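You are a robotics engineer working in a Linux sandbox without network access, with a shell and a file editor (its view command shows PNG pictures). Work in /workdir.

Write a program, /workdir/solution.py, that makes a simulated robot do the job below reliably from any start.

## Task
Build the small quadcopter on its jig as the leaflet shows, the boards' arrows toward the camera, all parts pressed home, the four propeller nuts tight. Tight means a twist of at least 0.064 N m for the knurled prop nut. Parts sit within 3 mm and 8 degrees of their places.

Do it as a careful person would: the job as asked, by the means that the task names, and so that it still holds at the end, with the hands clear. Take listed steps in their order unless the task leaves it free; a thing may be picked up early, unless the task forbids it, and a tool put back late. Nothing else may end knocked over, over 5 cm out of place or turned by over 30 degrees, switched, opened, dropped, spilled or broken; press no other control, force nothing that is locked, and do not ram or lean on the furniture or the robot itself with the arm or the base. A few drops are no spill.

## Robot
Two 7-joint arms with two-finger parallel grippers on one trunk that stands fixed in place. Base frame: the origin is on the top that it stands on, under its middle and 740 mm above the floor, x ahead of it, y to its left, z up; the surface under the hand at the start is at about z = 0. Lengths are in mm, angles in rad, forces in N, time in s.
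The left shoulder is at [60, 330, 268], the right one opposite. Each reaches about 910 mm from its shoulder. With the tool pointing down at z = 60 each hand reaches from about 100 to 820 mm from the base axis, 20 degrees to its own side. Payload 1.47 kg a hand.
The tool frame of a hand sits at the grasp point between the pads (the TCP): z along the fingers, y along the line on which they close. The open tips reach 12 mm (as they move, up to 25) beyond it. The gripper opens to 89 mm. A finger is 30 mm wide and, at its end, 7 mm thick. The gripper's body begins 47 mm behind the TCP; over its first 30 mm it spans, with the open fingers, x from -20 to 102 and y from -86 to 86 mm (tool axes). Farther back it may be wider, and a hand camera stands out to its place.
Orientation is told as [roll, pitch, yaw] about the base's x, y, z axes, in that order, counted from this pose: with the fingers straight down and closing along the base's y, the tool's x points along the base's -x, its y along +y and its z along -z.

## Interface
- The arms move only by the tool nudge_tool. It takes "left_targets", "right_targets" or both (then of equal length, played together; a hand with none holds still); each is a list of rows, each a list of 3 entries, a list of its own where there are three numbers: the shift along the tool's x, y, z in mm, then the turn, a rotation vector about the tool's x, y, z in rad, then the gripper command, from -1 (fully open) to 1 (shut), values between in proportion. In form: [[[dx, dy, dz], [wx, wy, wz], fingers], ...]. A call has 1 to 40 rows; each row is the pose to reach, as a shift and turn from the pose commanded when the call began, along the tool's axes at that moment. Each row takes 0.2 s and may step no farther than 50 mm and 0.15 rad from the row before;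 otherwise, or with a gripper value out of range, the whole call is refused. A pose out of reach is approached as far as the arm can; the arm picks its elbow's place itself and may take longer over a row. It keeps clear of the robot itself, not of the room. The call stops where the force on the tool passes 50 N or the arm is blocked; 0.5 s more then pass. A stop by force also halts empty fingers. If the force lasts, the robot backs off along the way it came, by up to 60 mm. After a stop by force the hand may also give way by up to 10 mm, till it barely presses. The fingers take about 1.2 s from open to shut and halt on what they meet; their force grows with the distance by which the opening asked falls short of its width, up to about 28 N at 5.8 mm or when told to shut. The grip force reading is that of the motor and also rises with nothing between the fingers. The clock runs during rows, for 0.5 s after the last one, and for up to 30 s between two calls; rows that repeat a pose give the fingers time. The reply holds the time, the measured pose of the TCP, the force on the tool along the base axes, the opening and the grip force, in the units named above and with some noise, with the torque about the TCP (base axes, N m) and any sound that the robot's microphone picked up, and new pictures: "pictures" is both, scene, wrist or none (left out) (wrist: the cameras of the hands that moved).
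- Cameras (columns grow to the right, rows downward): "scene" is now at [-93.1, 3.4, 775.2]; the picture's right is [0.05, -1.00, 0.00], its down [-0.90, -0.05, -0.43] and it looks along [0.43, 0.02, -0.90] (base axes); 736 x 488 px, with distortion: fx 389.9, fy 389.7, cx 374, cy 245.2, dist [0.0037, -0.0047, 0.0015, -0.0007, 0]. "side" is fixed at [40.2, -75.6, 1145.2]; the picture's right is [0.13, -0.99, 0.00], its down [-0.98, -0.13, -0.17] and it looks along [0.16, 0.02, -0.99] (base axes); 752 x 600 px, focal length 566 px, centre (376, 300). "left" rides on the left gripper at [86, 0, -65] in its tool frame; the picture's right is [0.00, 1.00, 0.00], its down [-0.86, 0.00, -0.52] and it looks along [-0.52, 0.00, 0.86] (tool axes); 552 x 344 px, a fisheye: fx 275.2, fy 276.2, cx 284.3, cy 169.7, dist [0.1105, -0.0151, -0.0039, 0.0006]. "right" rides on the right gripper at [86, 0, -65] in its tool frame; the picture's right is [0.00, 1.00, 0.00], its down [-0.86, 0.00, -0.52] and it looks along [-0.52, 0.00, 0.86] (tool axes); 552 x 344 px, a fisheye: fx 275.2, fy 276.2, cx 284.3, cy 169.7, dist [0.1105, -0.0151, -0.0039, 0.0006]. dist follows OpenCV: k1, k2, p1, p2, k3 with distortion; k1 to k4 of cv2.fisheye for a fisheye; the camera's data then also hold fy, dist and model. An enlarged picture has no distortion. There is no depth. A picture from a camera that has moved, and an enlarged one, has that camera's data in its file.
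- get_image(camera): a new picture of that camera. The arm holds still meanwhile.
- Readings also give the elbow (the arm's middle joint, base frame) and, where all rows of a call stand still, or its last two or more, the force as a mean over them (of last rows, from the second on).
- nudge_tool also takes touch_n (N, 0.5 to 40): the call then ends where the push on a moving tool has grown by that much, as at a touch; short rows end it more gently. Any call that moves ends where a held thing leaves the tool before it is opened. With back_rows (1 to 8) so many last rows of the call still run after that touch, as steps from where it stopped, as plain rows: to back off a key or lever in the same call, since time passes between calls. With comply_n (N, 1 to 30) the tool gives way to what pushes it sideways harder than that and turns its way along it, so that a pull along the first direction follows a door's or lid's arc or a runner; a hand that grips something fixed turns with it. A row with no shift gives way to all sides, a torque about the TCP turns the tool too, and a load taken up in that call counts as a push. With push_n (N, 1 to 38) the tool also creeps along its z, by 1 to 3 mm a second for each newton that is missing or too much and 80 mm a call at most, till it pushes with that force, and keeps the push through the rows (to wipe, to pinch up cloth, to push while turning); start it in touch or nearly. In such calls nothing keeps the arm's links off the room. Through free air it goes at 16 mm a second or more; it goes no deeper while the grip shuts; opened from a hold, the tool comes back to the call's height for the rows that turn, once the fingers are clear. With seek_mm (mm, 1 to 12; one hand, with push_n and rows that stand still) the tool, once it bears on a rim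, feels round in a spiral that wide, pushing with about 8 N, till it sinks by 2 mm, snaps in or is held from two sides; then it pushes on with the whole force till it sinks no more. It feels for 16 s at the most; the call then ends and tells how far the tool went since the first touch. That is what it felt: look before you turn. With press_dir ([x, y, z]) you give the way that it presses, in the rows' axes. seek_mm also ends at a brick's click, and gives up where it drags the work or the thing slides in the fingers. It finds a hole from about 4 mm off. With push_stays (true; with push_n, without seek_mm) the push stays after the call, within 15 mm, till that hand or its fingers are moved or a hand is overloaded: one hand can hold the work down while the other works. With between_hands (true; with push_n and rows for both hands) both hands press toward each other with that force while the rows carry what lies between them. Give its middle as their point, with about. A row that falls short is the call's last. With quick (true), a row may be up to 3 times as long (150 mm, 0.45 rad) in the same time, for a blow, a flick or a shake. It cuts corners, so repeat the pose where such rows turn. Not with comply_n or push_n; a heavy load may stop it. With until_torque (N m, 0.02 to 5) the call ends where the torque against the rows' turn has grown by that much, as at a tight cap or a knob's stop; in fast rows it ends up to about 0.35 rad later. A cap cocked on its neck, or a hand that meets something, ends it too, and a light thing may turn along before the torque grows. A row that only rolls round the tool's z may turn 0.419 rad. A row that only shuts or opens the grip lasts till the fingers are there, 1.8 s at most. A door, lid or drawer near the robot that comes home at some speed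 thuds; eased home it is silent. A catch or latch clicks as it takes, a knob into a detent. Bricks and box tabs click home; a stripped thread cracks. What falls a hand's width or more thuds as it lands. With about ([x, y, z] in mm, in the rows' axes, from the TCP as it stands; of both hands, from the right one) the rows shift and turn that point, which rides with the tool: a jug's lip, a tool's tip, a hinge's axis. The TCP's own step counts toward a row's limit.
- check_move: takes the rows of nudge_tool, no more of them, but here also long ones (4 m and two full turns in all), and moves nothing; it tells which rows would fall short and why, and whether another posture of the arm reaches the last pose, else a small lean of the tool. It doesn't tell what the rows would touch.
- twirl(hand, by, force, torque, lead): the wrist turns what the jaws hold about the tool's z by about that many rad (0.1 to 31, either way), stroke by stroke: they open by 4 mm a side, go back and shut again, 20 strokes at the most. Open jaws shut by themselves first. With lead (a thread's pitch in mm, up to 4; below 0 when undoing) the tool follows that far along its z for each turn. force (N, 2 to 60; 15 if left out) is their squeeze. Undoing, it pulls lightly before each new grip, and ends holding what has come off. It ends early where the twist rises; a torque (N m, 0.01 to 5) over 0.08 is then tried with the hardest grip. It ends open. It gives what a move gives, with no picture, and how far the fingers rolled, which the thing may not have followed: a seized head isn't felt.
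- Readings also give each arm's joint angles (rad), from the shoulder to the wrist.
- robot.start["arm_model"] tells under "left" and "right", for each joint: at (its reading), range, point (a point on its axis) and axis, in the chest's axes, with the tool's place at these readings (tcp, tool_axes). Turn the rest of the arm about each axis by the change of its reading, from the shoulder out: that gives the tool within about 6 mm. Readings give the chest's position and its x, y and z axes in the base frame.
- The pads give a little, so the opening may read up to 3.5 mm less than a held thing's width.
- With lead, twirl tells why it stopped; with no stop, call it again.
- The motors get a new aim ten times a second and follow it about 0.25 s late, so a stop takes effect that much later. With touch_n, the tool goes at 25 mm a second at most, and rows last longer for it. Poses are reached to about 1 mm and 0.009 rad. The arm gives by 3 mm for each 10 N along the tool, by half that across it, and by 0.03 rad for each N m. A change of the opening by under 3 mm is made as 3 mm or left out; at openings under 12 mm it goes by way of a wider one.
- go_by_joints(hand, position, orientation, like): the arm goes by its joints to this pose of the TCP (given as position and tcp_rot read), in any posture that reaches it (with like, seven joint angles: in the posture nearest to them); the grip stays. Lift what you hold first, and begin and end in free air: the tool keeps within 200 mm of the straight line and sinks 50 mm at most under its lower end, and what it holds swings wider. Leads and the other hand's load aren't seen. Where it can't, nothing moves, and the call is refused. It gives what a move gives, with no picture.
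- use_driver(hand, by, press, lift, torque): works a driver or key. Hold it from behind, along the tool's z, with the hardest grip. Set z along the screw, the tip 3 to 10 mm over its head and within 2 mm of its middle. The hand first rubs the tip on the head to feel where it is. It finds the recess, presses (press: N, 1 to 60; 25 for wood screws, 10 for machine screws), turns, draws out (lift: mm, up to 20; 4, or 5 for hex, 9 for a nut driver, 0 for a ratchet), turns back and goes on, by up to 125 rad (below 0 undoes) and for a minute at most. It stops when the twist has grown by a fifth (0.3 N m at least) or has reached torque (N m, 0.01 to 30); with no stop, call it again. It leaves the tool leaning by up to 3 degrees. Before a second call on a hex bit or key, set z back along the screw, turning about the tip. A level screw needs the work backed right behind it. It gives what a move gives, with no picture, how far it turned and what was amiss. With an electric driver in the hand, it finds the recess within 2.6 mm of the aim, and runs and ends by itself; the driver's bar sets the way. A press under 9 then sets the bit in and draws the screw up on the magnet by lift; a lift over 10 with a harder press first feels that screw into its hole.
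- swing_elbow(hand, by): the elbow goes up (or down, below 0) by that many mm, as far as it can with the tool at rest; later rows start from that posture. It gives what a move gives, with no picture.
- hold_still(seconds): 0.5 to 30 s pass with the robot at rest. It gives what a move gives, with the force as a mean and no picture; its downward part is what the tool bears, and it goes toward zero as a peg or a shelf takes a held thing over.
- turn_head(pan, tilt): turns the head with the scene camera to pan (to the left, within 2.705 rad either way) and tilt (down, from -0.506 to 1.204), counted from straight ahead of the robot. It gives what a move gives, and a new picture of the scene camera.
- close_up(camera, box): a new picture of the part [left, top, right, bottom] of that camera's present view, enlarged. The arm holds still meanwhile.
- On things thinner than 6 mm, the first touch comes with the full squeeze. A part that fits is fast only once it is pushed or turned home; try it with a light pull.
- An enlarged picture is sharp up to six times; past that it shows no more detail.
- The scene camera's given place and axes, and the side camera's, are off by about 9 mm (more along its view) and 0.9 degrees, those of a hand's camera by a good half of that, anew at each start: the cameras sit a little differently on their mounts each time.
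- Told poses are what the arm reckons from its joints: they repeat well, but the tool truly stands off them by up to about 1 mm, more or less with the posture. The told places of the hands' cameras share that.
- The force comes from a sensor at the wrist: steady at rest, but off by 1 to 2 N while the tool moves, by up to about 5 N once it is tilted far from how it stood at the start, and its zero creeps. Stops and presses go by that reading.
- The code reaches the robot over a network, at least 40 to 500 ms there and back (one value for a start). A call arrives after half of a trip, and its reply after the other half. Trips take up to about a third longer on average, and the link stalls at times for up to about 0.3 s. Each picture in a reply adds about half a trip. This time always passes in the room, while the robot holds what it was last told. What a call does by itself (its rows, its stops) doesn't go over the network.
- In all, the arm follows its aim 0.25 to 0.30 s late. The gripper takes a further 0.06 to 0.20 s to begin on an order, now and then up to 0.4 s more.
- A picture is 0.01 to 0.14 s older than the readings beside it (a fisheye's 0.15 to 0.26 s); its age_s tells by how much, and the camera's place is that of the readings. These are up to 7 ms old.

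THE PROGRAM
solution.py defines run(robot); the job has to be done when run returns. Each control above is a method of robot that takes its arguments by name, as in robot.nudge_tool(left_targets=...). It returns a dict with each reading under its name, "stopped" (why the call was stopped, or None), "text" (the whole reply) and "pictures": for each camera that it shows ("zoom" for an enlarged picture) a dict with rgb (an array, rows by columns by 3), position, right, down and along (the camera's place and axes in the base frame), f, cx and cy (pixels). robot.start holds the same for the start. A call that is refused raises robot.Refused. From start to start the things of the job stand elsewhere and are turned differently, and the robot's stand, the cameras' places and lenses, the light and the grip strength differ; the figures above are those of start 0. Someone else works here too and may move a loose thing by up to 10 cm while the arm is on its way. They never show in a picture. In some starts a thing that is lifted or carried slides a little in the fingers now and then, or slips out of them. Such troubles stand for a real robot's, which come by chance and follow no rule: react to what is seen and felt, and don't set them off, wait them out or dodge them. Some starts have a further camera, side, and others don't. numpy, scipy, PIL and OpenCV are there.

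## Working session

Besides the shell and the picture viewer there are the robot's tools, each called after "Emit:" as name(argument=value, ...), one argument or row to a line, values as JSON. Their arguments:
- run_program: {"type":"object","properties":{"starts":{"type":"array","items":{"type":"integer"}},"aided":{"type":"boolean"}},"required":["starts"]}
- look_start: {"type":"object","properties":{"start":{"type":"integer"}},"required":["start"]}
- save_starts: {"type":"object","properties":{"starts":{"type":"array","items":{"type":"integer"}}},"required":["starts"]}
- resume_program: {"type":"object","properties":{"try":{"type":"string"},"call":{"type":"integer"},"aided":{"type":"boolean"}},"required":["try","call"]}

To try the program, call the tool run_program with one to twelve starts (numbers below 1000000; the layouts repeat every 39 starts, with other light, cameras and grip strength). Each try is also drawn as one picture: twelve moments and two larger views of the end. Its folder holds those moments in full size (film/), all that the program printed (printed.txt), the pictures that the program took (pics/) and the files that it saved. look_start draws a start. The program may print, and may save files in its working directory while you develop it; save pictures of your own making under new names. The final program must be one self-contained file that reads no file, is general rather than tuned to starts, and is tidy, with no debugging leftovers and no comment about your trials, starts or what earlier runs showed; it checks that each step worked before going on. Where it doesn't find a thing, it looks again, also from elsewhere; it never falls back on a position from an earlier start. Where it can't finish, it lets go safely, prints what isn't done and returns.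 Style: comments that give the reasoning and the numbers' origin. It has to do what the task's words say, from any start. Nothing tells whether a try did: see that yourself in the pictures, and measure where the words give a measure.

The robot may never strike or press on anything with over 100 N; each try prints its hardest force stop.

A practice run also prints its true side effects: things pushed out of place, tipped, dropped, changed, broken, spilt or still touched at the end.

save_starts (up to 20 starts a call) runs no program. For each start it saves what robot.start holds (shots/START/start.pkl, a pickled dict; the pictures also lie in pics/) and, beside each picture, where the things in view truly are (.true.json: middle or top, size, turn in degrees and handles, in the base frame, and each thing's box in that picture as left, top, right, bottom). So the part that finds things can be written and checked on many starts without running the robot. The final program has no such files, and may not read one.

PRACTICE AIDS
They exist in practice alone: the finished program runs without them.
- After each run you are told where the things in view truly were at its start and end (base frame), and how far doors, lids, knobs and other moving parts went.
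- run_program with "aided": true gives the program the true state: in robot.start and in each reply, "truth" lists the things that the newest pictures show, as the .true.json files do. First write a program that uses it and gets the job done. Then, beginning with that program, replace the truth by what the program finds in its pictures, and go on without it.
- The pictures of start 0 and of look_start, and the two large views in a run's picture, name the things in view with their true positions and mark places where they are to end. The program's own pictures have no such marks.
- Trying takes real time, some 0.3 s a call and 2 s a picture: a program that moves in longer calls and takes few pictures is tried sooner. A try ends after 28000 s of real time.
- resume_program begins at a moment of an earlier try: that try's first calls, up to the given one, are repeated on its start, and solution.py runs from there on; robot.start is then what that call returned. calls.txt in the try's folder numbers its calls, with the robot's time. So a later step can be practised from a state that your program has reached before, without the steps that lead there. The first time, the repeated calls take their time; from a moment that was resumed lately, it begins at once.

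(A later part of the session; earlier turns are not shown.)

```bash
cd /workdir && cat src/58_moving.py src/60_seeing.py
```

```text
# ---------------------------------------------------------------------------------------------
# Getting about. One arm works at a time, while the other waits aside.
# ---------------------------------------------------------------------------------------------

ARM_CHANGE_COST = 4


class Mover:
    def __init__(self, robot):
        self.arms = [Arm(robot, "left"), Arm(robot, "right")]
        self.active = None                  # the arm that is not parked
        self.room = None                    # known after the first look round
        self.failed = []                    # (arm, tool pose) that turned out not to work

    @staticmethod
    def parking(arm):
        """A pose high up beside the robot, out of the head's sight and the other arm's way."""
        side = np.sign(arm.kin.base[1])
        return shift(*(arm.kin.base + [-34, 430 * side, 400])) @ turn(z=0.05 * side) @ FINGERS_DOWN

    def use(self, arm):
        """Makes this the working arm (or none) and parks the other."""
        if self.active not in (None, arm):
            self.travel(self.active, self.parking(self.active))
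        self.active = arm

    @staticmethod
    def hand_points(opening, load=None):
        """Points on the hand and on its load, in the tool frame."""
        points = hand_model(10 * int(opening / 10 + 1), 20)[1][::2]
        return points if load is None else np.vstack([points, load[::4]])

    def raised(self, tool, height):
        """The pose that much higher. Close by the robot's body a tilted hand backs out along its fingers."""
        if min(solid.distance(tool[None, :3, 3])[0] for solid in self.room.plinths) < 70:
            return tool @ shift(z=height / tool[2, 2])
        return shift(z=height) @ tool

    def lifted(self, arm, tool, load=None):
        """The pose above this one at which hand and load pass over all low things."""
        lowest = carry(tool, self.hand_points(arm.opening, load))[:, 2].min()
        return self.raised(tool, max(0.0, TALLEST_NEAR + 13 - lowest))

    def workable(self, arm, tool, opening):
        """Whether the arm can take this pose, with the fingers that far open, and rise from it."""
        for other, pose in self.failed:
            if (other is arm and np.linalg.norm((pose - tool)[:2, 3]) < 30
                    and np.linalg.norm(as_step(inverse(pose) @ tool)[3:]) < 0.5):
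                return False
        poses = tool, self.lifted(arm, tool)
        if any(arm.kin.posture(pose) is None for pose in poses):
            return False
        # Near its body the robot has limits of its own, so it is asked.
        if min(solid.distance(carry(tool, [[0, 0, -60]]))[0] for solid in self.room.robot) > 120:
            return True
        between = [self.raised(tool, height) for height in (15, 45) if tool[2, 3] + height < poses[1][2, 3]]
        return all(arm.is_allowed(pose, opening) for pose in [*poses, *between])

    def arm_cost(self, arm, tool):
        """Changing arms and long turns take time; the ends of the reach and the other arm cramp it.

        So does the head's pole, which the forearm passes at x = -85. An arm that has failed is liked less.
        """
        cost = 0.3 * abs(wrap(heading(tool) - heading(arm.aim))) if arm is self.active else ARM_CHANGE_COST
        forearm = np.linspace(arm.kin.base, tool[:3, 3], 12)
        cost += max(0, 190 - np.hypot(forearm[:, 0] + 85, forearm[:, 1]).min()) / 12
        cost += 2 * sum(other is arm for other, _ in self.failed)
        for other in self.arms:
            reach = np.hypot(*(tool[:3, 3] - other.kin.base)[:2])
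            cost += max(0, 250 - reach) / 20 + max(0, reach - 620) / 25 if other is arm else max(0, 260 - reach) / 14
        return cost

    @staticmethod
    def routes(arm, goal):
        """Ways to a goal as lists of poses: the direct one, then ever higher ones, also drawn in.

        A tilted hand swings out wide as the wrist turns, so it may be set upright for the way.
        """
        def drawn_in(pose):
            out = (pose[:3, 3] - arm.kin.base) * [1, 1, 0]
            return shift(*(380 * unit(out) - out)) @ pose

        yield [goal]
        for height in (190, 260, 340, 410):
            first, last = (shift(z=max(0.0, height - pose[2, 3])) @ pose for pose in (arm.aim, goal))
            if min(lean(first), lean(last)) < np.pi - 0.3:
                yield [shift(*pose[:3, 3]) @ levelled(pose) for pose in (first, last)] + [goal]
            leaving = [], [first], [first, drawn_in(first)], [drawn_in(first)]
            arriving = [], [last], [drawn_in(last), last], [drawn_in(last)]
            for out, back in sorted(itertools.product(leaving, arriving), key=lambda ways: len(ways[0] + ways[1]))[1:]:
                yield out + back + [goal]

    def legs(self, arm, route, points, least):
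        """(pose, posture) for each leg of a route, or None if it passes nearer to something than least.

        Short and upright legs go in a straight line and have no posture; the others go by the joints.
        """
        legs, here, now = [], arm.aim, arm.q
        shares = np.linspace(0.06, 0.94, 12)
        for pose in route:
            way, step = (pose - here)[:3, 3], as_step(inverse(here) @ pose)
            q = next((q for q in (arm.kin.posture(pose, reserve) for reserve in (1.0, 0.2)) if q is not None), None)
            if q is None:
                return None
            straight = np.linalg.norm(way[:2]) < 70 and np.linalg.norm(step[3:]) < 0.3 and abs(q[6] - now[6]) < 1.5
            passed = (here @ as_pose(share * step) if straight else arm.kin.forward(now + share * (q - now))[0]
                      for share in shares)
            if any(self.room.clearance(carry(tool, points)) < least for tool in passed):
                return None
            if np.abs(step).max() > 1e-3:
                legs.append((pose, None if straight else q))
            here, now = pose, q
        return legs

    def travel(self, arm, goal, load=None):
        """Lifts the hand and brings it to a pose in free air."""
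        start = self.lifted(arm, arm.aim, load)
        if start[2, 3] > arm.aim[2, 3] + 6 and not arm.glide(start, pace=30):
            raise Trouble(f"the {arm.side} hand was stopped on its way up")
        points = self.hand_points(arm.opening, load)
        # Where start or goal lie close to something, the way need not keep farther off than they do.
        least = min([8] + [self.room.clearance(carry(pose, points)) - 3 for pose in (arm.aim, goal)])
        plans = (self.legs(arm, route, points, least) for route in self.routes(arm, goal))
        for legs in itertools.islice((legs for legs in plans if legs is not None), 6):
            if all(arm.glide(pose) if q is None else arm.swing(pose, q) for pose, q in legs):
                return
            if arm.reply["stopped"]:
                break
        self.failed.append((arm, goal))
        raise Trouble(f"the {arm.side} hand did not get through")


# ---------------------------------------------------------------------------------------------
# Looking: the head's camera finds things, the hands' cameras measure them.
# ---------------------------------------------------------------------------------------------

LOOK_HEIGHT = 135           # of the TCP for a look from above


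class Lookout:
    """Keeps the Room up to date."""

    def __init__(self, robot, mover):
        self.robot, self.mover, self.room = robot, mover, None
        self.head_view = None
        self.scene_correction, self.scene_wood = np.eye(4), WOOD_RATIOS
        self.unexplored = np.zeros((0, 3))  # points of the table that no camera has made out
        self.dismissed = []                 # sightings that a close look did not bear out
        self.dropped = None                 # (kind, place) of a part that has left the fingers
        self.lost = set()                   # kinds of which a missing part may lie anyhow

    # The first look round

    def scene_tiles(self, points, count):
        """count by count overlapping enlargements of where the head sees these points."""
        pixels = self.head_view.project(points)
        low, high = np.clip([pixels.min(0), pixels.max(0)], 0, self.head_view.size)
        step = (high - low) / (count + 0.25)
        corners = (low + step * index for index in itertools.product(range(count), repeat=2))
        boxes = (np.r_[corner, np.minimum(corner + 1.25 * step, high)] for corner in corners)
        return [self.robot.close_up(camera="scene", box=box.tolist())["pictures"]["zoom"] for box in boxes]

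    def spot_frame(self):
        """Finds the frame with the head's camera, turning the head if need be.

        Gives its pose, the whole picture and an enlarged one of the frame.
        """
        pan, tilt = self.robot.start["head pan, tilt"]
        for more_pan, more_tilt in ((0, 0), (0, -0.25), (0.6, -0.1), (-0.6, -0.1)):
            picture = self.robot.turn_head(pan=pan + more_pan, tilt=tilt + more_tilt)["pictures"]["scene"]
            self.scene_wood = wood_colour(picture["rgb"])[2]
            self.head_view = View(picture, wood=self.scene_wood)
            doubled = dict(picture, rgb=cv2.resize(picture["rgb"], None, fx=2, fy=2, interpolation=cv2.INTER_CUBIC),
                           **{key: 2 * picture[key] for key in ("f", "cx", "cy")})
            rough = find_frame(View(doubled, wood=self.scene_wood))[1]
            if rough is not None:
                enlarged, = self.scene_tiles(carry(rough, ring_of(140, 0)), 1)
                merit, frame = find_frame(View(enlarged, wood=self.scene_wood))
                if merit > LEAST_MERIT:
                    return frame, picture, enlarged
        raise Trouble("the frame is not to be seen")

    def survey(self):
        """Finds the frame, the leaflet and the parts."""
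        mover = self.mover
        for arm in mover.arms:
            # The hands start high up, so they can swing aside at once.
            arm.swing(mover.parking(arm), arm.kin.posture(mover.parking(arm)))
        rough, picture, enlarged = self.spot_frame()
        bases = [arm.kin.base for arm in mover.arms]
        self.room = mover.room = Room(rough, self.head_view, bases)
        for arm in mover.arms:
            mover.travel(arm, mover.parking(arm))
        tiles = self.scene_tiles(self.room.table_points(40), 3)
        self.take_up(min(mover.arms, key=lambda arm: mover.arm_cost(arm, rough)))
        # The frame as the hand measured it tells how the head's camera is off.
        view, frame = View(enlarged), self.room.frame
        start = rough @ turn(z=np.pi * (frame[:3, 0] @ rough[:3, 0] < 0))
        seen = refine([view], FRAME, frame, (6, 6, 9, 0.012, 0.012, 0.012), view.pose, start, (3, 2, 1.5, 1, 1, 0.7))
        self.scene_correction = frame @ inverse(seen.pose)
        self.head_view = View(picture, self.scene_correction)
        self.room = mover.room = Room(frame, self.head_view, bases)
        self.take_in_scene(tiles)

    def frame_shots(self, arm, height, angles):
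        """(tool pose, picture) of the frame with the hand turned by each of these angles."""
        place, shots = self.room.frame[:3, 3], []
        above = shift(*place[:2], height) @ turn(z=np.arctan2(*(place - arm.kin.base)[1::-1]))
        for angle, aside in zip(angles, (35, -35, 35, -35)):
            tools = (above @ shift(-nearer, aside) @ turn(z=angle + np.pi) @ FINGERS_DOWN for nearer in (0, 50, 100))
            for tool in (tool for tool in tools if self.mover.workable(arm, tool, arm.opening)):
                with contextlib.suppress(Trouble):
                    self.mover.travel(arm, tool)
                    shots.append((arm.pose, arm.photo(place, 120)))
                    break
        return shots

    def take_up(self, arm):
        """Makes this the working arm. The first time, finds how its camera sits, and the frame.

        Four pictures with the hand turned tell the two apart; where they fail, four more are taken.
        """
        room = self.room
        self.mover.use(arm)
        if arm.frame is not None:
            return
        shots = self.frame_shots(arm, 160, (-2.3, -0.8, 0.8, 2.3))
        found = (hand_eye(shots, room.assembly(), room.frame)
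                 or hand_eye(shots + self.frame_shots(arm, 210, (1.8, 0.4, -0.4, -1.8)), room.assembly(), room.frame))
        if found is None:
            raise Trouble(f"the {arm.side} hand's camera cannot make out the frame")
        arm.mount, arm.frame = found
        arm.wood = np.median([wood_colour(picture["rgb"])[2] for _, picture in shots], axis=0)
        room.frame = arm.frame

    # Keeping track of the loose parts

    def fallen_sightings(self, view, kind):
        """A part that has fallen may lie on any face, and also on the jig, the rack or another part."""
        room, things = self.room, spatial.KDTree(self.room.cloud())

        def sift(places):
            for place, rise in itertools.product(places, range(0, 60, 10)):
                place = place + (view.eye - place) * rise / (view.eye - place)[2]
                if room.on_table(place[None], or_jig=True)[0] and (rise == 0 or things.query([*place[:2], rise])[0] < 7):
                    yield place

        ignored = view.covered(room.leaflet + room.plinths + view.screens, 1) | view.speckled(room.look_alikes(kind), 2)
        found = sightings(view, kind, kind.faces(), sift, ignored)
        for part in found:
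            part.fallen = True
            # Among other things, chance likenesses are commoner.
            if kind.lowest(part.pose) > 5 or not room.on_table(part.centre()[None])[0]:
                part.merit = (part.merit + LEAST_MERIT) / 2
        if found and kind.radius > 25:
            # A large part that lies tilted matches poorly, so the best sighting counts in any case.
            best = max(found, key=lambda part: part.merit)
            best.merit = max(best.merit, 1.01 * LEAST_MERIT)
        return found

    def take_in(self, views, kinds, barred):
        """Looks for these kinds in the views, and forgets parts that are not where they were."""
        room, shown = self.room, []
        found = [part for view in views for kind in self.lost for part in self.fallen_sightings(view, kind)]
        masks = [room.masked(view) for view in views]
        for (view, masked), part in itertools.product(zip(views, masks), room.loose):
            if not part.fallen and view.lookup(~masked, part.cloud()[::10]).mean() > 0.8:
                merit, pose = locate(view, part.kind, swivelled(part.kind, part.pose, (-0.1, 0, 0.1)), 12)
                found.append(Part(part.kind, pose, merit))
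                shown.append(part)
        room.loose = [part for part in room.loose if part not in shown]
        kinds = {*kinds, *(part.kind for part in found if part.merit < 0.5)}
        for kind, (view, masked) in itertools.product(KINDS, zip(views, masks)):
            if kind in kinds and kind not in self.lost and room.needed(kind):
                found += sightings(view, kind, kind.rests,
                                   lambda places: places[room.on_table(places) & ~view.lookup(masked, places)])
        # A large part that convinces goes first, since a patch on it may look like a small one.
        for part in sorted(found, key=lambda part: -part.merit - (part.merit > FAIR_MERIT and part.kind.radius > 25)):
            rivals = room.loose + [other for other in barred if other.kind is part.kind]
            if (part.merit > LEAST_MERIT and room.on_table(part.centre()[None], part.fallen)[0]
                    and not any(overlap(part, other) for other in rivals)):
                room.add(part)

    def take_in_scene(self, tiles):
        room = self.room
        views = [View(picture, self.scene_correction, wood=self.scene_wood) for picture in tiles]
        self.take_in(views, KINDS, self.dismissed)
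        room.overviews, room.last_sight = [room.sight(view) for view in views], None
        points = room.table_points(12)
        self.unexplored = points[~np.any([view.lookup(room.known(view), points) for view in views], axis=0)]

    def look_down_on(self, point, dislike, height=LOOK_HEIGHT):
        """Brings a hand camera over a point and gives its arm. dislike rates a place of the camera."""
        mover, options = self.mover, []
        for arm, yaw, back in itertools.product(mover.arms, np.arange(16) * np.pi / 8, (0, 60, -50, 125)):
            tool = shift(point[0], point[1], height) @ turn(z=yaw) @ FINGERS_DOWN @ shift(back)
            eye = (tool @ HAND_CAMERA)[:3, 3]
            # A camera that stands back looks between the fingers.
            opening = max(arm.opening, 50) if back > 0 else arm.opening
            if not self.room.hidden(np.array([point]), eye)[0]:
                options.append((mover.arm_cost(arm, tool) + abs(back) / 40 + dislike(eye), arm, tool, opening))
        possible = ((arm, tool, opening) for _, arm, tool, opening in sorted(options, key=lambda option: option[0])
                    if self.room.clearance(carry(tool, mover.hand_points(opening))) > 15
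                    and mover.workable(arm, tool, opening))
        for arm, tool, opening in itertools.islice(possible, 4):
            try:
                self.take_up(arm)
                mover.travel(arm, tool)
                if opening > arm.opening:
                    arm.set_opening(opening)
                return arm
            except Trouble as trouble:
                print(f"Trying another view: {trouble}.")
        raise Trouble("no hand camera gets there")

    def look_round(self, arm, point, radius, kind):
        view = arm.view(point, radius)
        self.take_in([view], [kind] + self.room.wanting(), [part for part in self.dismissed if part.fallen])
        self.room.last_sight = self.room.sight(view)
        return view

    def explore(self, kind):
        """Looks with a hand at a patch of table that has not been made out; large and near ones first."""
        room, points = self.room, self.unexplored
        sizes = spatial.KDTree(points).query_ball_point(points, 40, return_length=True)
        aim = points[np.argmax(sizes - np.linalg.norm(points - room.frame[:3, 3], axis=1) / 8)]
        apart = np.linalg.norm(points - aim, axis=1)
        done = apart < 110
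        try:
            arm = self.look_down_on(aim, lambda eye: 30 * room.hidden(points[done], eye).mean(), height=220)
            view = self.look_round(arm, aim, 160, kind)
            # A part at the edge of what is hidden may show too little of itself.
            blocked = ~view.shows(view.project(points)) | room.hidden(points, view.eye, view.screens)
            done &= (apart < 25) | (spatial.KDTree(points[blocked]).query(points)[0] > 20)
        except Trouble as trouble:
            print(f"A patch of the table stays unseen: {trouble}.")
        self.unexplored = points[~done]

    def trace(self):
        """Looks for a part that has just fallen, from two sides. It may have bounced or rolled 170 mm."""
        if self.dropped is None:
            return
        (kind, place), self.dropped, eyes = self.dropped, None, []
        self.lost.add(kind)
        with contextlib.suppress(Trouble):
            for _ in range(2):
                arm = self.look_down_on(place, lambda eye: -sum(np.linalg.norm(eye - other) for other in eyes) / 20, 220)
                eyes.append(self.look_round(arm, place, 170, kind).eye)
        with contextlib.suppress(Hopeless):
            self.find(kind, place)

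    def find(self, kind, dropped_at=None):
        """A loose part of this kind, measured; or the one that was dropped at that place.

        If none is known, the head looks again. Then come the doubtful sightings, and the patches
        of the table that the head cannot make out; and all that once more, for a part that lies anyhow.
        """
        def rank(part):
            if dropped_at is not None:
                return np.linalg.norm(part.centre() - dropped_at) / 5 - 100 * part.merit
            return mover.arm_cost(mover.active or mover.arms[0], part.pose) - 100 * min(part.merit, 0.7 + part.fallen)

        mover, room, scans = self.mover, self.room, 0
        for _ in range(80):
            known = [part for part in room.loose if part.kind is kind
                     and (part.fallen or (dropped_at is None and (scans or part.merit > FAIR_MERIT)))]
            if known:
                try:
                    part = self.examine(min(known, key=rank))
                except Trouble as trouble:
                    print(f"Looking on: {trouble}.")
                    continue
                room.loose = [other for other in room.loose if not other.fallen or other.merit > SURE_MERIT]
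                self.lost.intersection_update(room.wanting())
                return part
            if scans and len(self.unexplored):
                self.explore(kind)
            elif scans < 2:
                if scans:
                    self.dismissed, self.lost = [], self.lost | {kind}
                mover.use(None)
                self.take_in_scene(self.scene_tiles(room.table_points(40), 3))
                scans += 1
            else:
                break
        raise Hopeless(f"no {kind.name} is to be seen")

    def examine(self, part):
        """Measures a loose part and its surroundings from close by; gives it as it is now."""
        if part.measured:
            return part
        kind, place, views = part.kind, part.centre(), []
        try:
            arm = self.look_down_on(place, self.dislike_for(part, []))
            if not part.fallen:
                self.look_round(arm, place, 110, kind)
                found = [other for other in self.room.loose
                         if other.kind is kind and (other.merit > FAIR_MERIT or kind is ANTENNA)
                         and np.linalg.norm(other.centre() - place) < 25]
                if not found:
                    raise Trouble(f"the {kind.name} is not where it was seen")
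                part = found[0]
            for _ in range(4):
                if views:
                    arm = self.look_down_on(part.centre(), self.dislike_for(part, views))
                views.append(arm.view(part.centre(), kind.radius + (32 if part.fallen else 10)))
                part.measured = measure(part, views)
                if part.measured:
                    break
            else:
                raise Trouble(f"the {kind.name} cannot be made out")
        except Trouble:
            self.dismissed.append(part)
            self.room.loose = [other for other in self.room.loose if other is not part and (
                other.kind is not kind or np.linalg.norm(other.centre() - part.centre()) > 25)]
            raise
        if part.fallen:
            part.merit = 1.0
            self.room.loose = [other for other in self.room.loose if other is part or not overlap(part, other)]
            self.look_round(arm, part.centre(), 110, kind)
        return part

    def dislike_for(self, part, views):
        """A look should show the whole part, and another one another side.

        The LED of a lying receiver may be on any of its four narrow faces, which show on a slant.
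        """
        centre, cloud = part.centre(), part.cloud()[::20]
        faces = np.vstack([part.pose[:3, 1:3].T, -part.pose[:3, 1:3].T])

        def dislike(eye):
            sights = unit(np.array([eye] + [view.eye for view in views]) - centre)
            cost = 40 * self.room.hidden(cloud, eye).mean()
            cost += 2 * np.exp(1.5 * unit(sights[1:, :2]) @ unit(sights[0, :2])).sum()
            if part.kind is RECEIVER and part.is_lying():
                cost += 10 * np.clip((0.4 - (sights @ faces.T).max(0)) / 0.2, 0, 1).sum()
            return cost
        return dislike
```

```bash
cd /workdir && cat src/70_planning.py
```

```text
# ---------------------------------------------------------------------------------------------
# Choosing how to take a part and where to set it.
# ---------------------------------------------------------------------------------------------

MARGINS = (5.0, 0.0), (2.5, 3.0)    # room for each finger beside the part, and what it costs
RELEASE_MARGIN = 2.5
EASY_COST = 14                      # beyond it, a way round by a free spot of the table is weighed too
SKEW_COST = 8
FINISHED_RADIUS = 135               # of the quadcopter with its guards
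ANTENNA_HEAD = 58.2                 # from the antenna's foot to the middle of its head, where it is taken

# pose: the tool's, in the part's axes. width: the part's, between the pads.
# let_go, rest: the part's pose over its goal as the fingers open, and as it then comes to lie.
Grip = collections.namedtuple("Grip", "cost pose width let_go rest", defaults=(np.eye(4), np.eye(4)))


def finger_pose(width, x, z, tilt):
    """The tool's pose with the +x corner of its tips at (x, 0, z), tilted about y."""
    return shift(x, 0, z) @ turn(y=tilt) @ FINGERS_DOWN @ shift(FINGER_HALF_WIDTH, 0, -tip_reach(width))


def sides_as_it_lies(part):
    """The level pose on the table under where the part is taken, and its sides (see Kind) about that."""
    kind = part.kind
    if not part.is_lying() or not part.lies_about(kind.rests[0], 0.5) or lean(kind.rests[0]) == 0:
        return np.eye(4), kind.sides
    foot = shift(kind.cloud[:, 0].max(), 0, ANTENNA_HEAD if kind is ANTENNA else kind.middle[2]) @ turn(y=-np.pi / 2)
    return foot, all_round(2 if kind is ANTENNA else 4, kind.sides[0][1], 0.9)


def upright_grips(part):
    """The grips from straight above. The receiver sits so near a standoff that some take it off centre."""
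    foot, sides = sides_as_it_lies(part)
    return [Grip(0.2 * abs(aside) + (width - sides[0][1]) / 15,
                 foot @ turn(z=angle) @ finger_pose(width, FINGER_HALF_WIDTH + aside, tips, 0), width)
            for angle, width, tips in sides for aside in ((0, -2.5, 2.5) if part.kind is RECEIVER else (0,))]


def fetching_grips(part):
    """All grips that serve to fetch a part from an awkward place, as by an arm's base or the head's post.

    They may be tilted, off centre, or askew, so that the part turns as the pads close on it.
    """
    foot, sides = sides_as_it_lies(part)
    ways = [((width - sides[0][1]) / 15, foot @ turn(z=angle), width, tips) for angle, width, tips in sides]
    for angle in np.arange(24) * np.pi / 12:
        x, y, _ = carry(inverse(foot @ turn(z=angle)), part.kind.cloud).T
        y = y[np.abs(x) < FINGER_HALF_WIDTH + 2]
        if np.ptp(y) < 1.5 * sides[0][1] and all(abs(wrap(angle - side[0])) > 0.1 for side in sides):
            ways.append((SKEW_COST, foot @ turn(z=angle) @ shift(y=(y.min() + y.max()) / 2), np.ceil(np.ptp(y)), 1.2))
    # A tilted finger is centred on the part 5 mm above its low corner.
    grips = upright_grips(part) + [
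        Grip(cost + 12 * tilt + 12 * aside / sides[0][1],
             middle @ finger_pose(width, 5 / np.tan(2 * tilt) + aside, tips, tilt) @ turn(z=flip), width)
        for (cost, middle, width, tips), tilt, aside, flip
        in itertools.product(ways, (0.2, 0.35, 0.5, 0.65, 0.85), (0, 6, 11, 15), (0, np.pi))
        if aside < (sides[0][1] / 2 - 2 if cost < SKEW_COST else 7)]
    rest = part.kind.grounded(part.kind.rests[0]) if lean(foot) else np.eye(4)
    return [grip._replace(let_go=rest, rest=rest) for grip in grips]


def raising_grips():
    """The grips on the lying antenna's head from which the hand can raise it; slant is the tool's angle from its axis."""
    depth, width = ANTENNA.cloud[:, 0].max() - 0.8, ANTENNA.sides[0][1]
    return [Grip(5 * (slant - 0.55),
                 finger_pose(width, depth, ANTENNA_HEAD - depth / np.tan(2 * slant), -slant) @ turn(z=flip), width)
            for slant in (0.55, 0.68) for flip in (0, np.pi)]


def landings(kind, axes):
    """(cost, let_go, rest) for the poses at which a part that is turned about the y of these axes may be let go.

    It rolls over its lowest edge to where its middle is lowest, which has to be sure by 9 degrees and more.
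    """
    def rolled(i):
        lower = min(range(max(0, i - 1), min(len(poses), i + 2)), key=lambda i: carry(poses[i], kind.middle)[2])
        return i if lower == i else rolled(lower)

    angles = np.arange(-9, 190, 3)
    poses = [kind.grounded(turn(y=angle) @ inverse(axes)) for angle in np.radians(angles)]
    ends = np.array([rolled(i) for i in range(len(poses))])
    for i in np.flatnonzero(np.isin(angles, (0, 12, 24, 39, 66, 72, 90, 102, 114, 180))):
        leeway = np.abs(angles - angles[i])[ends != ends[i]].min(initial=90)
        if leeway > 9:
            let_go, rest = poses[i], poses[ends[i]]
            edge = kind.cloud[carry(let_go, kind.cloud)[:, 2].argmin()]
            yield (300 / leeway ** 2 + 3 * (lean(let_go) - lean(rest)) ** 2,
                   shift((carry(rest, edge) - carry(let_go, edge))[0]) @ let_go, rest)


def turning_grips(part):
    """The grips that turn a part toward how it should lie, about the level line on which the fingers close.

    The hand tilts one way to take it and the other way to set it down, so both corners of the tips
    come near the table and the pads bite only so deep. A part may take two turns.
    """
    def awry(pose):
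        return abs(lean(pose) - lean(kind.rests[0]) * (kind is ANTENNA))

    kind, grips = part.kind, []
    for spin in np.arange(0, 6.28, np.pi / 2 if kind.period else np.pi / 4):
        axes = turn(z=spin)
        points, (x, y, z) = kind.cloud @ axes[:3, :3], (part.pose @ axes)[2, :3]
        now, width = np.arctan2(-x, z), round(np.ptp(points[:, 1]), 1)
        if abs(y) > 0.45 or -3 < now < -0.1 or width > 70:
            continue
        # Where the pads touch it; of its two sides, the one with less of that counts.
        patch = min((points[side > side.max() - 0.3] for side in (points[:, 1], -points[:, 1])), key=len)
        middle = shift(patch[:, 0].mean(), points[:, 1].max() - width / 2, patch[:, 2].mean())
        hand, tip = hand_model(width + 10, width)[1], tip_reach(width)
        for (cost, let_go, rest), tilt, aside, flip in itertools.product(
                landings(kind, axes), np.arange(-1, 1.1, 0.125), (0, -5, 5, -8.5, 8.5, -12, 12, -15, 15), (0, np.pi)):
            tool = middle @ turn(y=tilt - now) @ FINGERS_DOWN @ turn(z=flip) @ shift(aside, 0, -tip)
            ends = [shift(z=-kind.lowest(part.pose)) @ part.pose @ axes @ tool, let_go @ axes @ tool]
            tilts = np.array([np.pi - lean(end) for end in ends])
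            if tilts.max() > 1.35:
                continue
            across, _, along = carry(inverse(tool), patch).T
            depth = min([along.max() - tip + 3, 12] + [(carry(end, hand)[:, 2].min() - 0.8) / -end[2, 2] for end in ends])
            # The pads end 1.3 mm short of the tips.
            bite = np.minimum(tip + depth - 1.3 - along, 2 * (FINGER_HALF_WIDTH - np.abs(across))).max()
            if bite > 3:
                cost += 20 / min(bite, 10) + 0.1 * abs(aside) + 2 * tilts @ tilts
                cost += 12 * (awry(rest) > 0.3) * (1 + 2 * (awry(rest) > awry(part.pose) - 0.7))
                grips.append(Grip(cost, axes @ tool @ shift(z=depth), width, let_go, rest))
    return grips


class Move:
    """An arm takes a part with a grip, opened by margin a side, and sets it on a spot."""

    def __init__(self, cost, arm, part, grip, margin, spot):
        self.cost, self.arm, self.part, self.margin, self.spot = cost, arm, part, margin, spot
        self.kind, self.grip, self.width = part.kind, grip.pose, grip.width
        self.taken = grip.pose              # the grip before the part could slide in the fingers
        self.goal = spot @ grip.let_go      # the part's pose as the fingers open
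        self.after = spot @ grip.rest       # and once it has come to rest
        self.seat = self.on_frame = None    # for a move onto the frame: the goal in the frame's axes


class Planner:
    def __init__(self, mover):
        self.mover, self.room = mover, mover.room

    def picks(self, part, grips):
        """(cost, arm, grip, margin) for each way to take a part, the cheapest first.

        Weighing the risk takes time, so it waits till a way comes up. The result can be copied.
        """
        mover, room, pose = self.mover, self.room, part.pose
        cloud = room.cloud_near(part.centre(), [part])
        ways = list(itertools.product(grips, MARGINS, mover.arms))
        queue = sorted((grip.cost + dearer + mover.arm_cost(arm, pose @ grip.pose), False, i)
                       for i, (grip, (_, dearer), arm) in enumerate(ways))

        def in_order():
            while queue and queue[0][0] < np.inf:
                cost, weighed, i = heapq.heappop(queue)
                grip, (margin, _), arm = ways[i]
                tool, opening = pose @ grip.pose, grip.width + 2 * margin
                if not weighed:
                    heapq.heappush(queue, (cost + room.risk(tool, opening, grip.width, cloud), True, i))
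                elif mover.workable(arm, tool, opening):
                    yield cost, arm, grip, margin
        return itertools.tee(in_order(), 1)[0]

    def best_move(self, part, picks, goals):
        """The cheapest move of a part to one of these poses, which lie at one place; or None."""
        mover, room, known, best, rivals = self.mover, self.room, {}, None, 0
        cloud = room.cloud_near(goals[0][:3, 3], [part])

        def setting_cost(arm, grip, goal):
            tool = goal @ grip.let_go @ grip.pose
            key = grip.width, *np.rint(tool[:3] * [20, 20, 20, 1]).ravel()
            if key not in known:
                known[key] = room.risk(tool, grip.width + 2 * RELEASE_MARGIN, grip.width, cloud)
            return known[key] + mover.arm_cost(arm, tool) - ARM_CHANGE_COST * (arm is not mover.active)

        for cost, arm, grip, margin in itertools.islice(copy.copy(picks), 60):
            if best and (cost > best.cost or rivals > 5):
                break
            rivals += best is not None
            for more, goal in sorted(((setting_cost(arm, grip, goal), goal) for goal in goals), key=lambda e: e[0]):
                if cost + more >= (best.cost if best else np.inf):
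                    break
                if mover.workable(arm, goal @ grip.let_go @ grip.pose, grip.width + 2 * RELEASE_MARGIN):
                    best = Move(cost + more, arm, part, grip, margin, goal)
        return best

    def to_seat(self, part, seat):
        """The move onto a seat. The antenna is taken on a slant, so that the hand can raise it."""
        grips = raising_grips() if part.kind is ANTENNA else upright_grips(part)
        if part.kind is DECK:
            # Only fingers that close across it fit into its pocket afterwards.
            grips = [grip for grip in grips if grip.width == DECK.sides[0][1]]
        move = self.best_move(part, self.picks(part, grips), [self.room.frame @ pose for pose in seat.poses])
        if move:
            move.seat, move.on_frame = seat, inverse(self.room.frame) @ move.goal
        return move

    def free_spots(self, part):
        """The table's roomiest spots in easy reach, apart from one another."""
        mover, room = self.mover, self.room
        points = room.table_points(12)
        taken = np.vstack([points[~room.seen_free(points)]] + [other.cloud()[::10] for other in room.likely()])
        from_frame = np.linalg.norm(points - room.frame[:3, 3], axis=1)
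        roominess = np.min([spatial.KDTree(taken[:, :2]).query(points[:, :2])[0], from_frame - FINISHED_RADIUS]
                           + [solid.distance(points) for solid in room.rack.values()]
                           + [solid.distance(points) - 60 for solid in room.tall], axis=0)
        costs = from_frame / 100 - np.minimum(roominess, part.kind.radius + 45) / 8
        # Beside and behind the head's post the arms hardly get through.
        costs[(roominess < part.kind.radius + 12) | (points[:, 0] < 140)] = np.inf
        for i in np.flatnonzero(costs < np.inf):
            costs[i] += min(mover.arm_cost(arm, shift(*points[i])) for arm in mover.arms)
        for _ in range(5):
            spot = points[costs.argmin()]
            if costs.min() < np.inf:
                yield spot * [1, 1, 0]
            costs[np.linalg.norm(points - spot, axis=1) < 90] = np.inf

    def to_table(self, part, grips, seat=None):
        """A move to a free spot. With a seat, the part can go on from there, which counts in the cost."""
        picks, best = self.picks(part, grips), None
        if next(copy.copy(picks), None) is None:
            return None
        spots = [[shift(*spot) @ turn(z=angle) for angle in np.arange(12) * np.pi / 6] for spot in self.free_spots(part)]
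        # The spots take turns, each time with the part turned another way.
        for count, goals in enumerate(spots * 12):
            move = self.best_move(part, picks, goals) if goals else None
            goals[:] = [goal for goal in goals if move and goal is not move.spot]
            if move:
                then = Part(part.kind, move.after)
                # A part that is still awry after its turn has to be seen before more is planned.
                onward = self.cost_from(part, move.after, seat) if seat and (then.is_ready() or not part.fallen) else 0
                move.cost += onward
                if move.cost < (best.cost if best else np.inf):
                    best = move
                if onward < EASY_COST or (best and count > 8):
                    break
        return best

    def direct_move(self, part, seat):
        """The move to the seat, or the one that turns the part if it has to be turned first."""
        return self.to_seat(part, seat) if part.is_ready() else self.to_table(part, turning_grips(part), seat)

    def cost_from(self, part, pose, seat):
        """What the way to its seat would cost if the part lay at this pose."""
        now, part.pose = part.pose, pose
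        move = self.direct_move(part, seat)
        part.pose = now
        return move.cost if move else np.inf

    def next_move(self, part, seat, attempt):
        """The move that brings a part to its seat, or nearer to that; or None.

        A detour has to gain more with each attempt, lest the part wander from spot to spot.
        """
        move = self.direct_move(part, seat)
        if move is None or move.cost > EASY_COST:
            detour = self.to_table(part, fetching_grips(part), seat)
            if detour and (move is None or detour.cost < move.cost - 6 - 4 * attempt):
                move = detour
        return move

    def neighbours(self, part, within):
        """The loose parts that lie within that many mm of this one, seen from above; the nearest first."""
        tree = spatial.KDTree(part.cloud()[:, :2])
        gaps = [(tree.query(other.cloud()[:, :2], distance_upper_bound=within)[0].min(), other)
                for other in self.room.likely() if other is not part and self.room.needed(other.kind)]
        return [other for gap, other in sorted(gaps, key=lambda entry: entry[0]) if gap < within]

    def crowding(self, seat):
        """The loose parts that a part on this seat would touch or shut in."""
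        future = Part(seat.kind, self.room.frame @ seat.poses[0])
        touched, near = self.neighbours(future, 4), self.neighbours(future, 25)
        self.room.mounted.append(Part(seat.kind, seat.poses[0]))
        crowded = [other for other in near
                   if other in touched or not any(self.picks(other, upright_grips(other)))]
        self.room.mounted.pop()
        return crowded
```

```bash
cd /workdir && cat src/75_handling.py src/80_job.py
```

```text
# ---------------------------------------------------------------------------------------------
# Handling a part: every step is checked by the fingers, the wrist's force or a picture.
# ---------------------------------------------------------------------------------------------

TIGHT = 0.064               # N m, as the task asks
THREAD_PITCH = 0.8          # of the M5 shafts


class Hands:
    def __init__(self, mover, lookout):
        self.mover, self.lookout, self.room = mover, lookout, mover.room
        self.held = None                    # the Move whose part has left the table and not arrived

    # Taking and carrying

    @staticmethod
    def holds(move):
        """The pads give, so the opening reads up to 3.5 mm under the part's width. One taken askew may turn."""
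        if move.arm.squeeze < 8:
            move.arm.set_opening(0)
        return min(move.width, move.kind.sides[0][1]) - 4.5 < move.arm.width < move.width + 1.5

    def check_hold(self, move):
        if not self.holds(move):
            raise Trouble(f"the {move.kind.name} has slipped out")

    def ban(self, move, tool, reason):
        """Keeps the planner from choosing this pose of the hand again."""
        self.mover.failed.append((move.arm, tool))
        raise Trouble(reason)

    def pick(self, move):
        arm, part, kind, raised = move.arm, move.part, move.kind, self.mover.raised
        tool, opening = part.pose @ move.grip, move.width + 2 * move.margin
        part.measured = False               # whatever happens now, it needs a new look afterwards
        self.lookout.take_up(arm)
        self.mover.travel(arm, self.mover.lifted(arm, tool))
        arm.set_opening(opening)
        if not arm.can_glide(tool):
            self.ban(move, tool, f"the {arm.side} arm cannot get down to the {kind.name}")
        # A last look from just above, in the posture of the grasp, takes out the arm's own error
        # and shows whether someone has moved the part meanwhile.
        tips = carry(tool, hand_model(move.width, move.width)[1])[:, 2].min()
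        rise = max(part.cloud()[:, 2].max(), 20) + 12 - tips
        if not arm.glide(raised(tool, rise), pace=25):
            self.ban(move, tool, f"the hand was stopped above the {kind.name}")
        view = arm.view(part.centre(), kind.radius + 8)
        slope = 0.02 if kind is ANTENNA else 0.002
        slack = 1.5, 1.5, 0.2, slope, slope, 0.01 if period_of(kind, part.pose) else 0.001
        fit = best_fit(view, kind.shape, [part.pose], 4, slack, shift(*(part.pose @ sides_as_it_lies(part)[0])[:3, 3]))
        if fit.share < 0.4:
            raise Trouble(f"the {kind.name} has moved")
        part.pose = fit.pose
        tool = part.pose @ move.grip
        arm.glide(raised(tool, rise - 7), pace=10)
        if not arm.glide(tool, pace=2.5, touch_n=4):
            if arm.pose[2, 3] - tool[2, 3] > 2:
                self.ban(move, tool, f"the fingers met something beside the {kind.name}")
            arm.glide(shift(z=1.0) @ arm.pose)
        arm.set_opening(0)
        if not self.holds(move):
            arm.set_opening(opening)
            self.ban(move, tool, f"the fingers missed the {kind.name}")
        # The pads centre the part between them; along x and z it is where it lay.
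        move.grip = move.taken = move.grip @ shift(*(inverse(tool) @ arm.pose)[:3, 3] * [1, 0, 1])
        self.room.remove(part)
        self.held = move
        arm.glide(raised(arm.aim, 14), pace=5)
        self.check_hold(move)

    def carry_over(self, move, height):
        """Carries the part to that height above its goal."""
        arm, tool, load = move.arm, move.goal @ move.grip, carry(inverse(move.grip), move.kind.cloud)
        self.mover.travel(arm, self.mover.lifted(arm, tool, load), load)
        self.check_hold(move)
        arrived = arm.glide(self.mover.raised(tool, height), pace=5, touch_n=8)
        self.check_hold(move)
        if not arrived:
            self.ban(move, tool, f"the {move.kind.name} was stopped on its way down")

    @staticmethod
    def measure_grip(move, view):
        """Finds in a picture how the part sits in the fingers; it may have slid or swung there."""
        arm = move.arm
        pads, expected = arm.pose @ shift(z=tip_reach(move.width) - 5), arm.pose @ inverse(move.taken)
        poses = [shift(z=-drop) @ pads @ turn(y=swing) @ inverse(pads) @ expected
                 for drop in (0, 2, -2, 4, 7) for swing in (0, -0.07, 0.07, -0.15, 0.15, -0.23, 0.23)]
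        if move.kind is ANTENNA:
            # Hanging by its head, it swings far more readily than it slides.
            fits = [refine([view], ANTENNA.shape, expected, (0.4, 0.5, 0.4, 0.01, 0.1, 0.002), pads, start)
                    for start in poses[:21]]
            fit = max(fits, key=lambda fit: fit.share)
        else:
            fit = best_fit(view, move.kind.shape, poses, 3, (1.0, 0.5, 0.5, 0.004, 0.008, 0.005), pads)
            # A picture tells distance poorly. Unless the part has plainly slid, it is as deep in the fingers as before.
            middle, fingers = carry(fit.pose, move.kind.middle), pads[:3, 2]
            sight, slid = middle - view.eye, (middle - carry(expected, move.kind.middle)) @ fingers
            if abs(slid) < 2.5:
                fit = fit._replace(pose=shift(*-sight * slid / (sight @ fingers)) @ fit.pose)
        if fit.share > 0.4:
            move.grip = inverse(fit.pose) @ arm.pose

    # Setting down on the table

    def put_down(self, move, insist=False):
        arm, part = move.arm, move.part
        self.carry_over(move, 25)
        self.measure_grip(move, arm.view(carry(arm.pose @ inverse(move.grip), move.kind.middle), move.kind.radius + 8))
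        tool = move.goal @ move.grip
        arm.glide(self.mover.raised(tool, 8), pace=10)
        if not arm.glide(shift(z=-1.5) @ tool, pace=0.8, touch_n=2.5):
            if arm.pose[2, 3] - tool[2, 3] > 4 and not insist:
                self.ban(move, tool, f"something lies under the {move.kind.name}")
            arm.glide(shift(z=0.5) @ arm.pose)
        arm.set_opening(move.width + 2 * move.margin)
        self.held, part.pose = None, move.after
        self.room.loose.append(part)
        arm.glide(self.mover.raised(arm.aim, 35), pace=12)

    def recover(self):
        """Empties the hand after a trouble: puts the part back, or notes where it must have fallen."""
        move = self.held
        if move is None:
            return
        arm, part = move.arm, move.part
        arm.set_opening(0)
        if self.holds(move):
            move.goal = move.after = part.pose
            try:
                self.put_down(move, insist=True)
                return
            except Trouble:
                if self.holds(move):
                    raise
        print(f"The {move.kind.name} has fallen out of the fingers.")
        self.lookout.dropped = move.kind, carry(arm.pose @ inverse(move.grip), move.kind.middle) * [1, 1, 0]
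        self.held, self.mover.failed = None, []

    # Mounting

    def align(self, move):
        """Measures the part in the fingers and its seat in one picture, so that the camera's error cancels."""
        arm, kind = move.arm, move.kind
        held, mouth = carry(arm.pose @ inverse(move.grip), kind.middle), move.goal[:3, 3] + [0, 0, move.seat.entry]
        view = arm.view((held + mouth) / 2, max(kind.radius + np.linalg.norm(held - mouth) / 2, 36))
        self.measure_grip(move, view)
        view.screens += placed(kind.shape, arm.pose @ inverse(move.grip))
        # The battery's seat is the deck, which has some play on its pins.
        shape = self.room.mounted[-1].shape() if kind is BATTERY else self.room.assembly()
        frame = refine([view], shape, arm.frame, (1, 1, 0.4, 0.001, 0.001, 0.002), shift(*move.goal[:3, 3])).pose
        move.goal = frame @ move.on_frame

    def height_on_seat(self, move, expected):
        """How far above its place a picture shows the part; inf if it does not show it there."""
        arm, kind = move.arm, move.kind
        view = arm.view(carry(move.goal, kind.middle), max(kind.radius + 10, 36))
        view.screens += placed(self.room.assembly(), move.goal @ inverse(move.on_frame))
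        poses = [shift(z=height) @ move.goal for height in (expected, *np.arange(0, move.seat.entry + 2, 2.5))]
        fit = best_fit(view, kind.shape, poses, 1.5, (0.5, 0.5, 1.5, 0.01, 0.01, 0.03 if kind.period else 0.001))
        return fit.pose[2, 3] - move.goal[2, 3] if fit.share > 0.4 else np.inf

    def is_beside_seat(self, move):
        """The antenna can slide off its socket's rim and come down as far outside, 10 mm off its axis."""
        arm = move.arm
        if move.kind is not ANTENNA:
            return False
        view = arm.view(carry(move.goal, ANTENNA.middle), ANTENNA.radius + 12)
        view.screens += placed(self.room.assembly(), move.goal @ inverse(move.on_frame))
        self.measure_grip(move, view)
        return np.linalg.norm((arm.pose @ inverse(move.grip) - move.goal)[:2, 3]) > 5

    def clear_of(self, move, height):
        """Lifts the open fingers till their tips are that high above the part's place."""
        rise = move.goal[2, 3] + height - move.arm.lowest()
        if rise > 1:
            move.arm.glide(shift(z=rise) @ move.arm.aim, pace=8)

    def insert(self, move):
        """Leads the part onto its seat and lets go.

        A picture is least sure along its sight, so further tries are shifted that way.
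        """
        arm, seat, kind = move.arm, move.seat, move.kind
        self.carry_over(move, seat.entry + 14)
        for offset in (0, 1.1, -1.1, 0, 2.2, -2.2):
            self.align(move)
            tool = shift(*levelled(arm.aim)[:3, 0] * offset) @ move.goal @ move.grip
            arm.glide(shift(z=seat.entry + 3) @ tool, pace=5)
            arm.heard_snap = False
            # The arm gives under the push, so the aim lies deeper.
            if arm.glide(shift(z=-2 - 0.7 * seat.push) @ tool, pace=1.2, touch_n=seat.push):
                arm.glide(shift(z=arm.pose[2, 3] - tool[2, 3]) @ tool, pace=4)
            self.check_hold(move)
            if arm.pose[2, 3] - tool[2, 3] < seat.let_go and not self.is_beside_seat(move):
                arm.set_opening(move.width + 2 * RELEASE_MARGIN)
                self.clear_of(move, kind.press[0] + 5.5 if kind.press else kind.cloud[:, 2].max() + 11)
                if self.height_on_seat(move, seat.rest) < seat.rest + 2.5:
                    self.held = None
                    return
                arm.glide(shift(z=seat.rest) @ tool, pace=2.5, touch_n=4)
                arm.set_opening(0)
            print(f"The {kind.name} did not go down; leading it on anew.")
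            arm.glide(shift(z=seat.entry + 14) @ tool, pace=5)
            self.check_hold(move)
        raise Trouble(f"the {kind.name} does not go onto its seat")

    @staticmethod
    def upright_over(move, height, opening):
        """The tool's pose with the fingers straight down and their tips that high above the part's place."""
        aside = (move.goal @ inverse(move.on_frame))[:3, 0] * move.seat.aside
        return shift(*move.goal[:3, 3] + aside + [0, 0, height + tip_reach(opening)]) @ levelled(move.arm.aim)

    def press(self, move):
        """Presses the part with the fingertips, harder step by step, till it snaps past its catch.

        The catches take 17 to 28 N. The arm gives on a slant, so each step takes back the drift.
        """
        arm = move.arm
        ready, home = (self.upright_over(move, height, 0) for height in move.kind.press)
        arm.glide(shift(z=max(5.5, arm.lowest() - move.goal[2, 3] - move.kind.press[0])) @ ready, pace=15)
        arm.glide(ready, pace=5)
        arm.set_opening(0)
        arm.glide(shift(z=5.5) @ home, pace=3)
        idle, aim = arm.force, home
        for _ in range(12):
            push = arm.force - idle
            aim = shift(*(home - arm.pose)[:2, 3] + 0.15 * push[:2], -np.clip((40 - push[2]) / 5, 1.5, 3.5)) @ aim
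            arm.glide(aim, pace=1.5)
            left = arm.pose[2, 3] - home[2, 3]
            if arm.heard_snap or arm.reply["stopped"] or (arm.force - idle)[2] > 36 or left < -3:
                break
        arm.glide(shift(z=left) @ home, pace=4)
        if arm.width > 5:
            arm.set_opening(move.width + 2 * RELEASE_MARGIN)
        arm.glide(shift(z=6.5) @ ready, pace=5)

    def snap_in(self, move):
        """Presses a part till it is heard to snap in. Failing that, a picture has to show it down."""
        for _ in range(3):
            if move.arm.heard_snap:
                return
            self.press(move)
        if not move.arm.heard_snap:
            move.arm.set_opening(FULL_OPENING / 2)
            if self.height_on_seat(move, 0) > 2.5:
                raise Hopeless(f"the {move.kind.name} cannot be pressed home")
            print(f"The {move.kind.name} is down, but was not heard to snap in.")

    def bears_twist(self, move):
        """Turns a nut on in small steps with the hardest grip. Tells whether it took the twist asked for."""
        arm = move.arm
        idle = arm.twist
        arm.set_opening(0)
        for _ in range(16):
            # A step adds 0.02 to 0.1 N m on a nut that is down.
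            arm.glide(*[arm.aim @ turn(z=0.012)] * 3)
            if arm.twist - idle > 1.3 * TIGHT:
                break
        tight = arm.twist - idle > 1.3 * TIGHT
        arm.set_opening(move.width + 8)
        return tight

    def tighten(self, move):
        """Tightens a nut. The fingers follow the thread and start anew each time, to stay off the blades."""
        arm = move.arm
        for _ in range(6):
            arm.glide(self.upright_over(move, 6.5, move.width), opening=move.width + 8, pace=8)
            if arm.twirl(by=31, force=15, torque=1.17 * TIGHT, lead=THREAD_PITCH):
                arm.glide(self.upright_over(move, 4, move.width), pace=8)
                if self.bears_twist(move):
                    self.clear_of(move, 25)
                    if self.height_on_seat(move, 0) < 2.5:
                        return
        raise Hopeless("the nut does not run down tight")


# ---------------------------------------------------------------------------------------------
# The job.
# ---------------------------------------------------------------------------------------------

class Job:
    def __init__(self, robot):
        self.mover = Mover(robot)
        self.lookout = Lookout(robot, self.mover)
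        self.planner = self.hands = None

    def survey(self):
        self.lookout.survey()
        self.planner, self.hands = Planner(self.mover), Hands(self.mover, self.lookout)

    def clear_away(self, parts):
        """The move that takes the first of these parts that can be gripped to a free spot, or None."""
        moves = (self.planner.to_table(part, grips(part))
                 for part in map(self.lookout.examine, parts) for grips in (fetching_grips, turning_grips))
        return next(filter(None, moves), None)

    def next_move(self, seat, attempt):
        """The next move toward having a part on this seat. What is in the way goes first."""
        planner = self.planner
        self.lookout.trace()
        move = self.clear_away(planner.crowding(seat))
        if move is None:
            part = self.lookout.find(seat.kind)
            leaning_on_it = [other for other in planner.neighbours(part, 2) if other.kind is ANTENNA]
            move = (self.clear_away(leaning_on_it) or planner.next_move(part, seat, attempt)
                    or self.clear_away(planner.neighbours(part, 40)))
            if move is None:
                part.measured, self.mover.failed = False, []
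                raise Trouble(f"the {seat.kind.name} cannot be gripped")
        return move

    def bring(self, seat):
        """Brings a part onto a seat and gives that move."""
        self.mover.failed = []
        for attempt in range(20):
            try:
                move = self.next_move(seat, attempt)
                self.hands.pick(move)
                if move.seat:
                    self.hands.insert(move)
                    return move
                self.hands.put_down(move)
            except Trouble as trouble:
                print(f"Trying anew: {trouble}.")
                self.hands.recover()
        raise Hopeless(f"the {seat.kind.name} cannot be brought to its seat")

    def mount(self, seat):
        move = self.bring(seat)
        if seat.kind.press:
            self.hands.snap_in(move)
        if seat.kind is NUT:
            self.hands.tighten(move)
        self.mover.room.mounted.append(Part(seat.kind, move.on_frame))

    def withdraw(self):
        """Sets down what is still held and parks the working arm."""
        if self.hands:
            self.hands.recover()
            self.mover.use(None)


def run(robot):
    job, to_do = Job(robot), list(SEATS)
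    try:
        job.survey()
        while to_do:
            job.mount(to_do[0])
            print(f"Mounted: {to_do.pop(0).name}.")
    except (Trouble, Hopeless, robot.Refused) as reason:
        print(f"Stopping, since {reason}. Not done: {'; '.join(seat.name for seat in to_do)}.")
    try:
        job.withdraw()
    except (Trouble, robot.Refused) as reason:
        print(f"The hand is not parked, since {reason}.")
```

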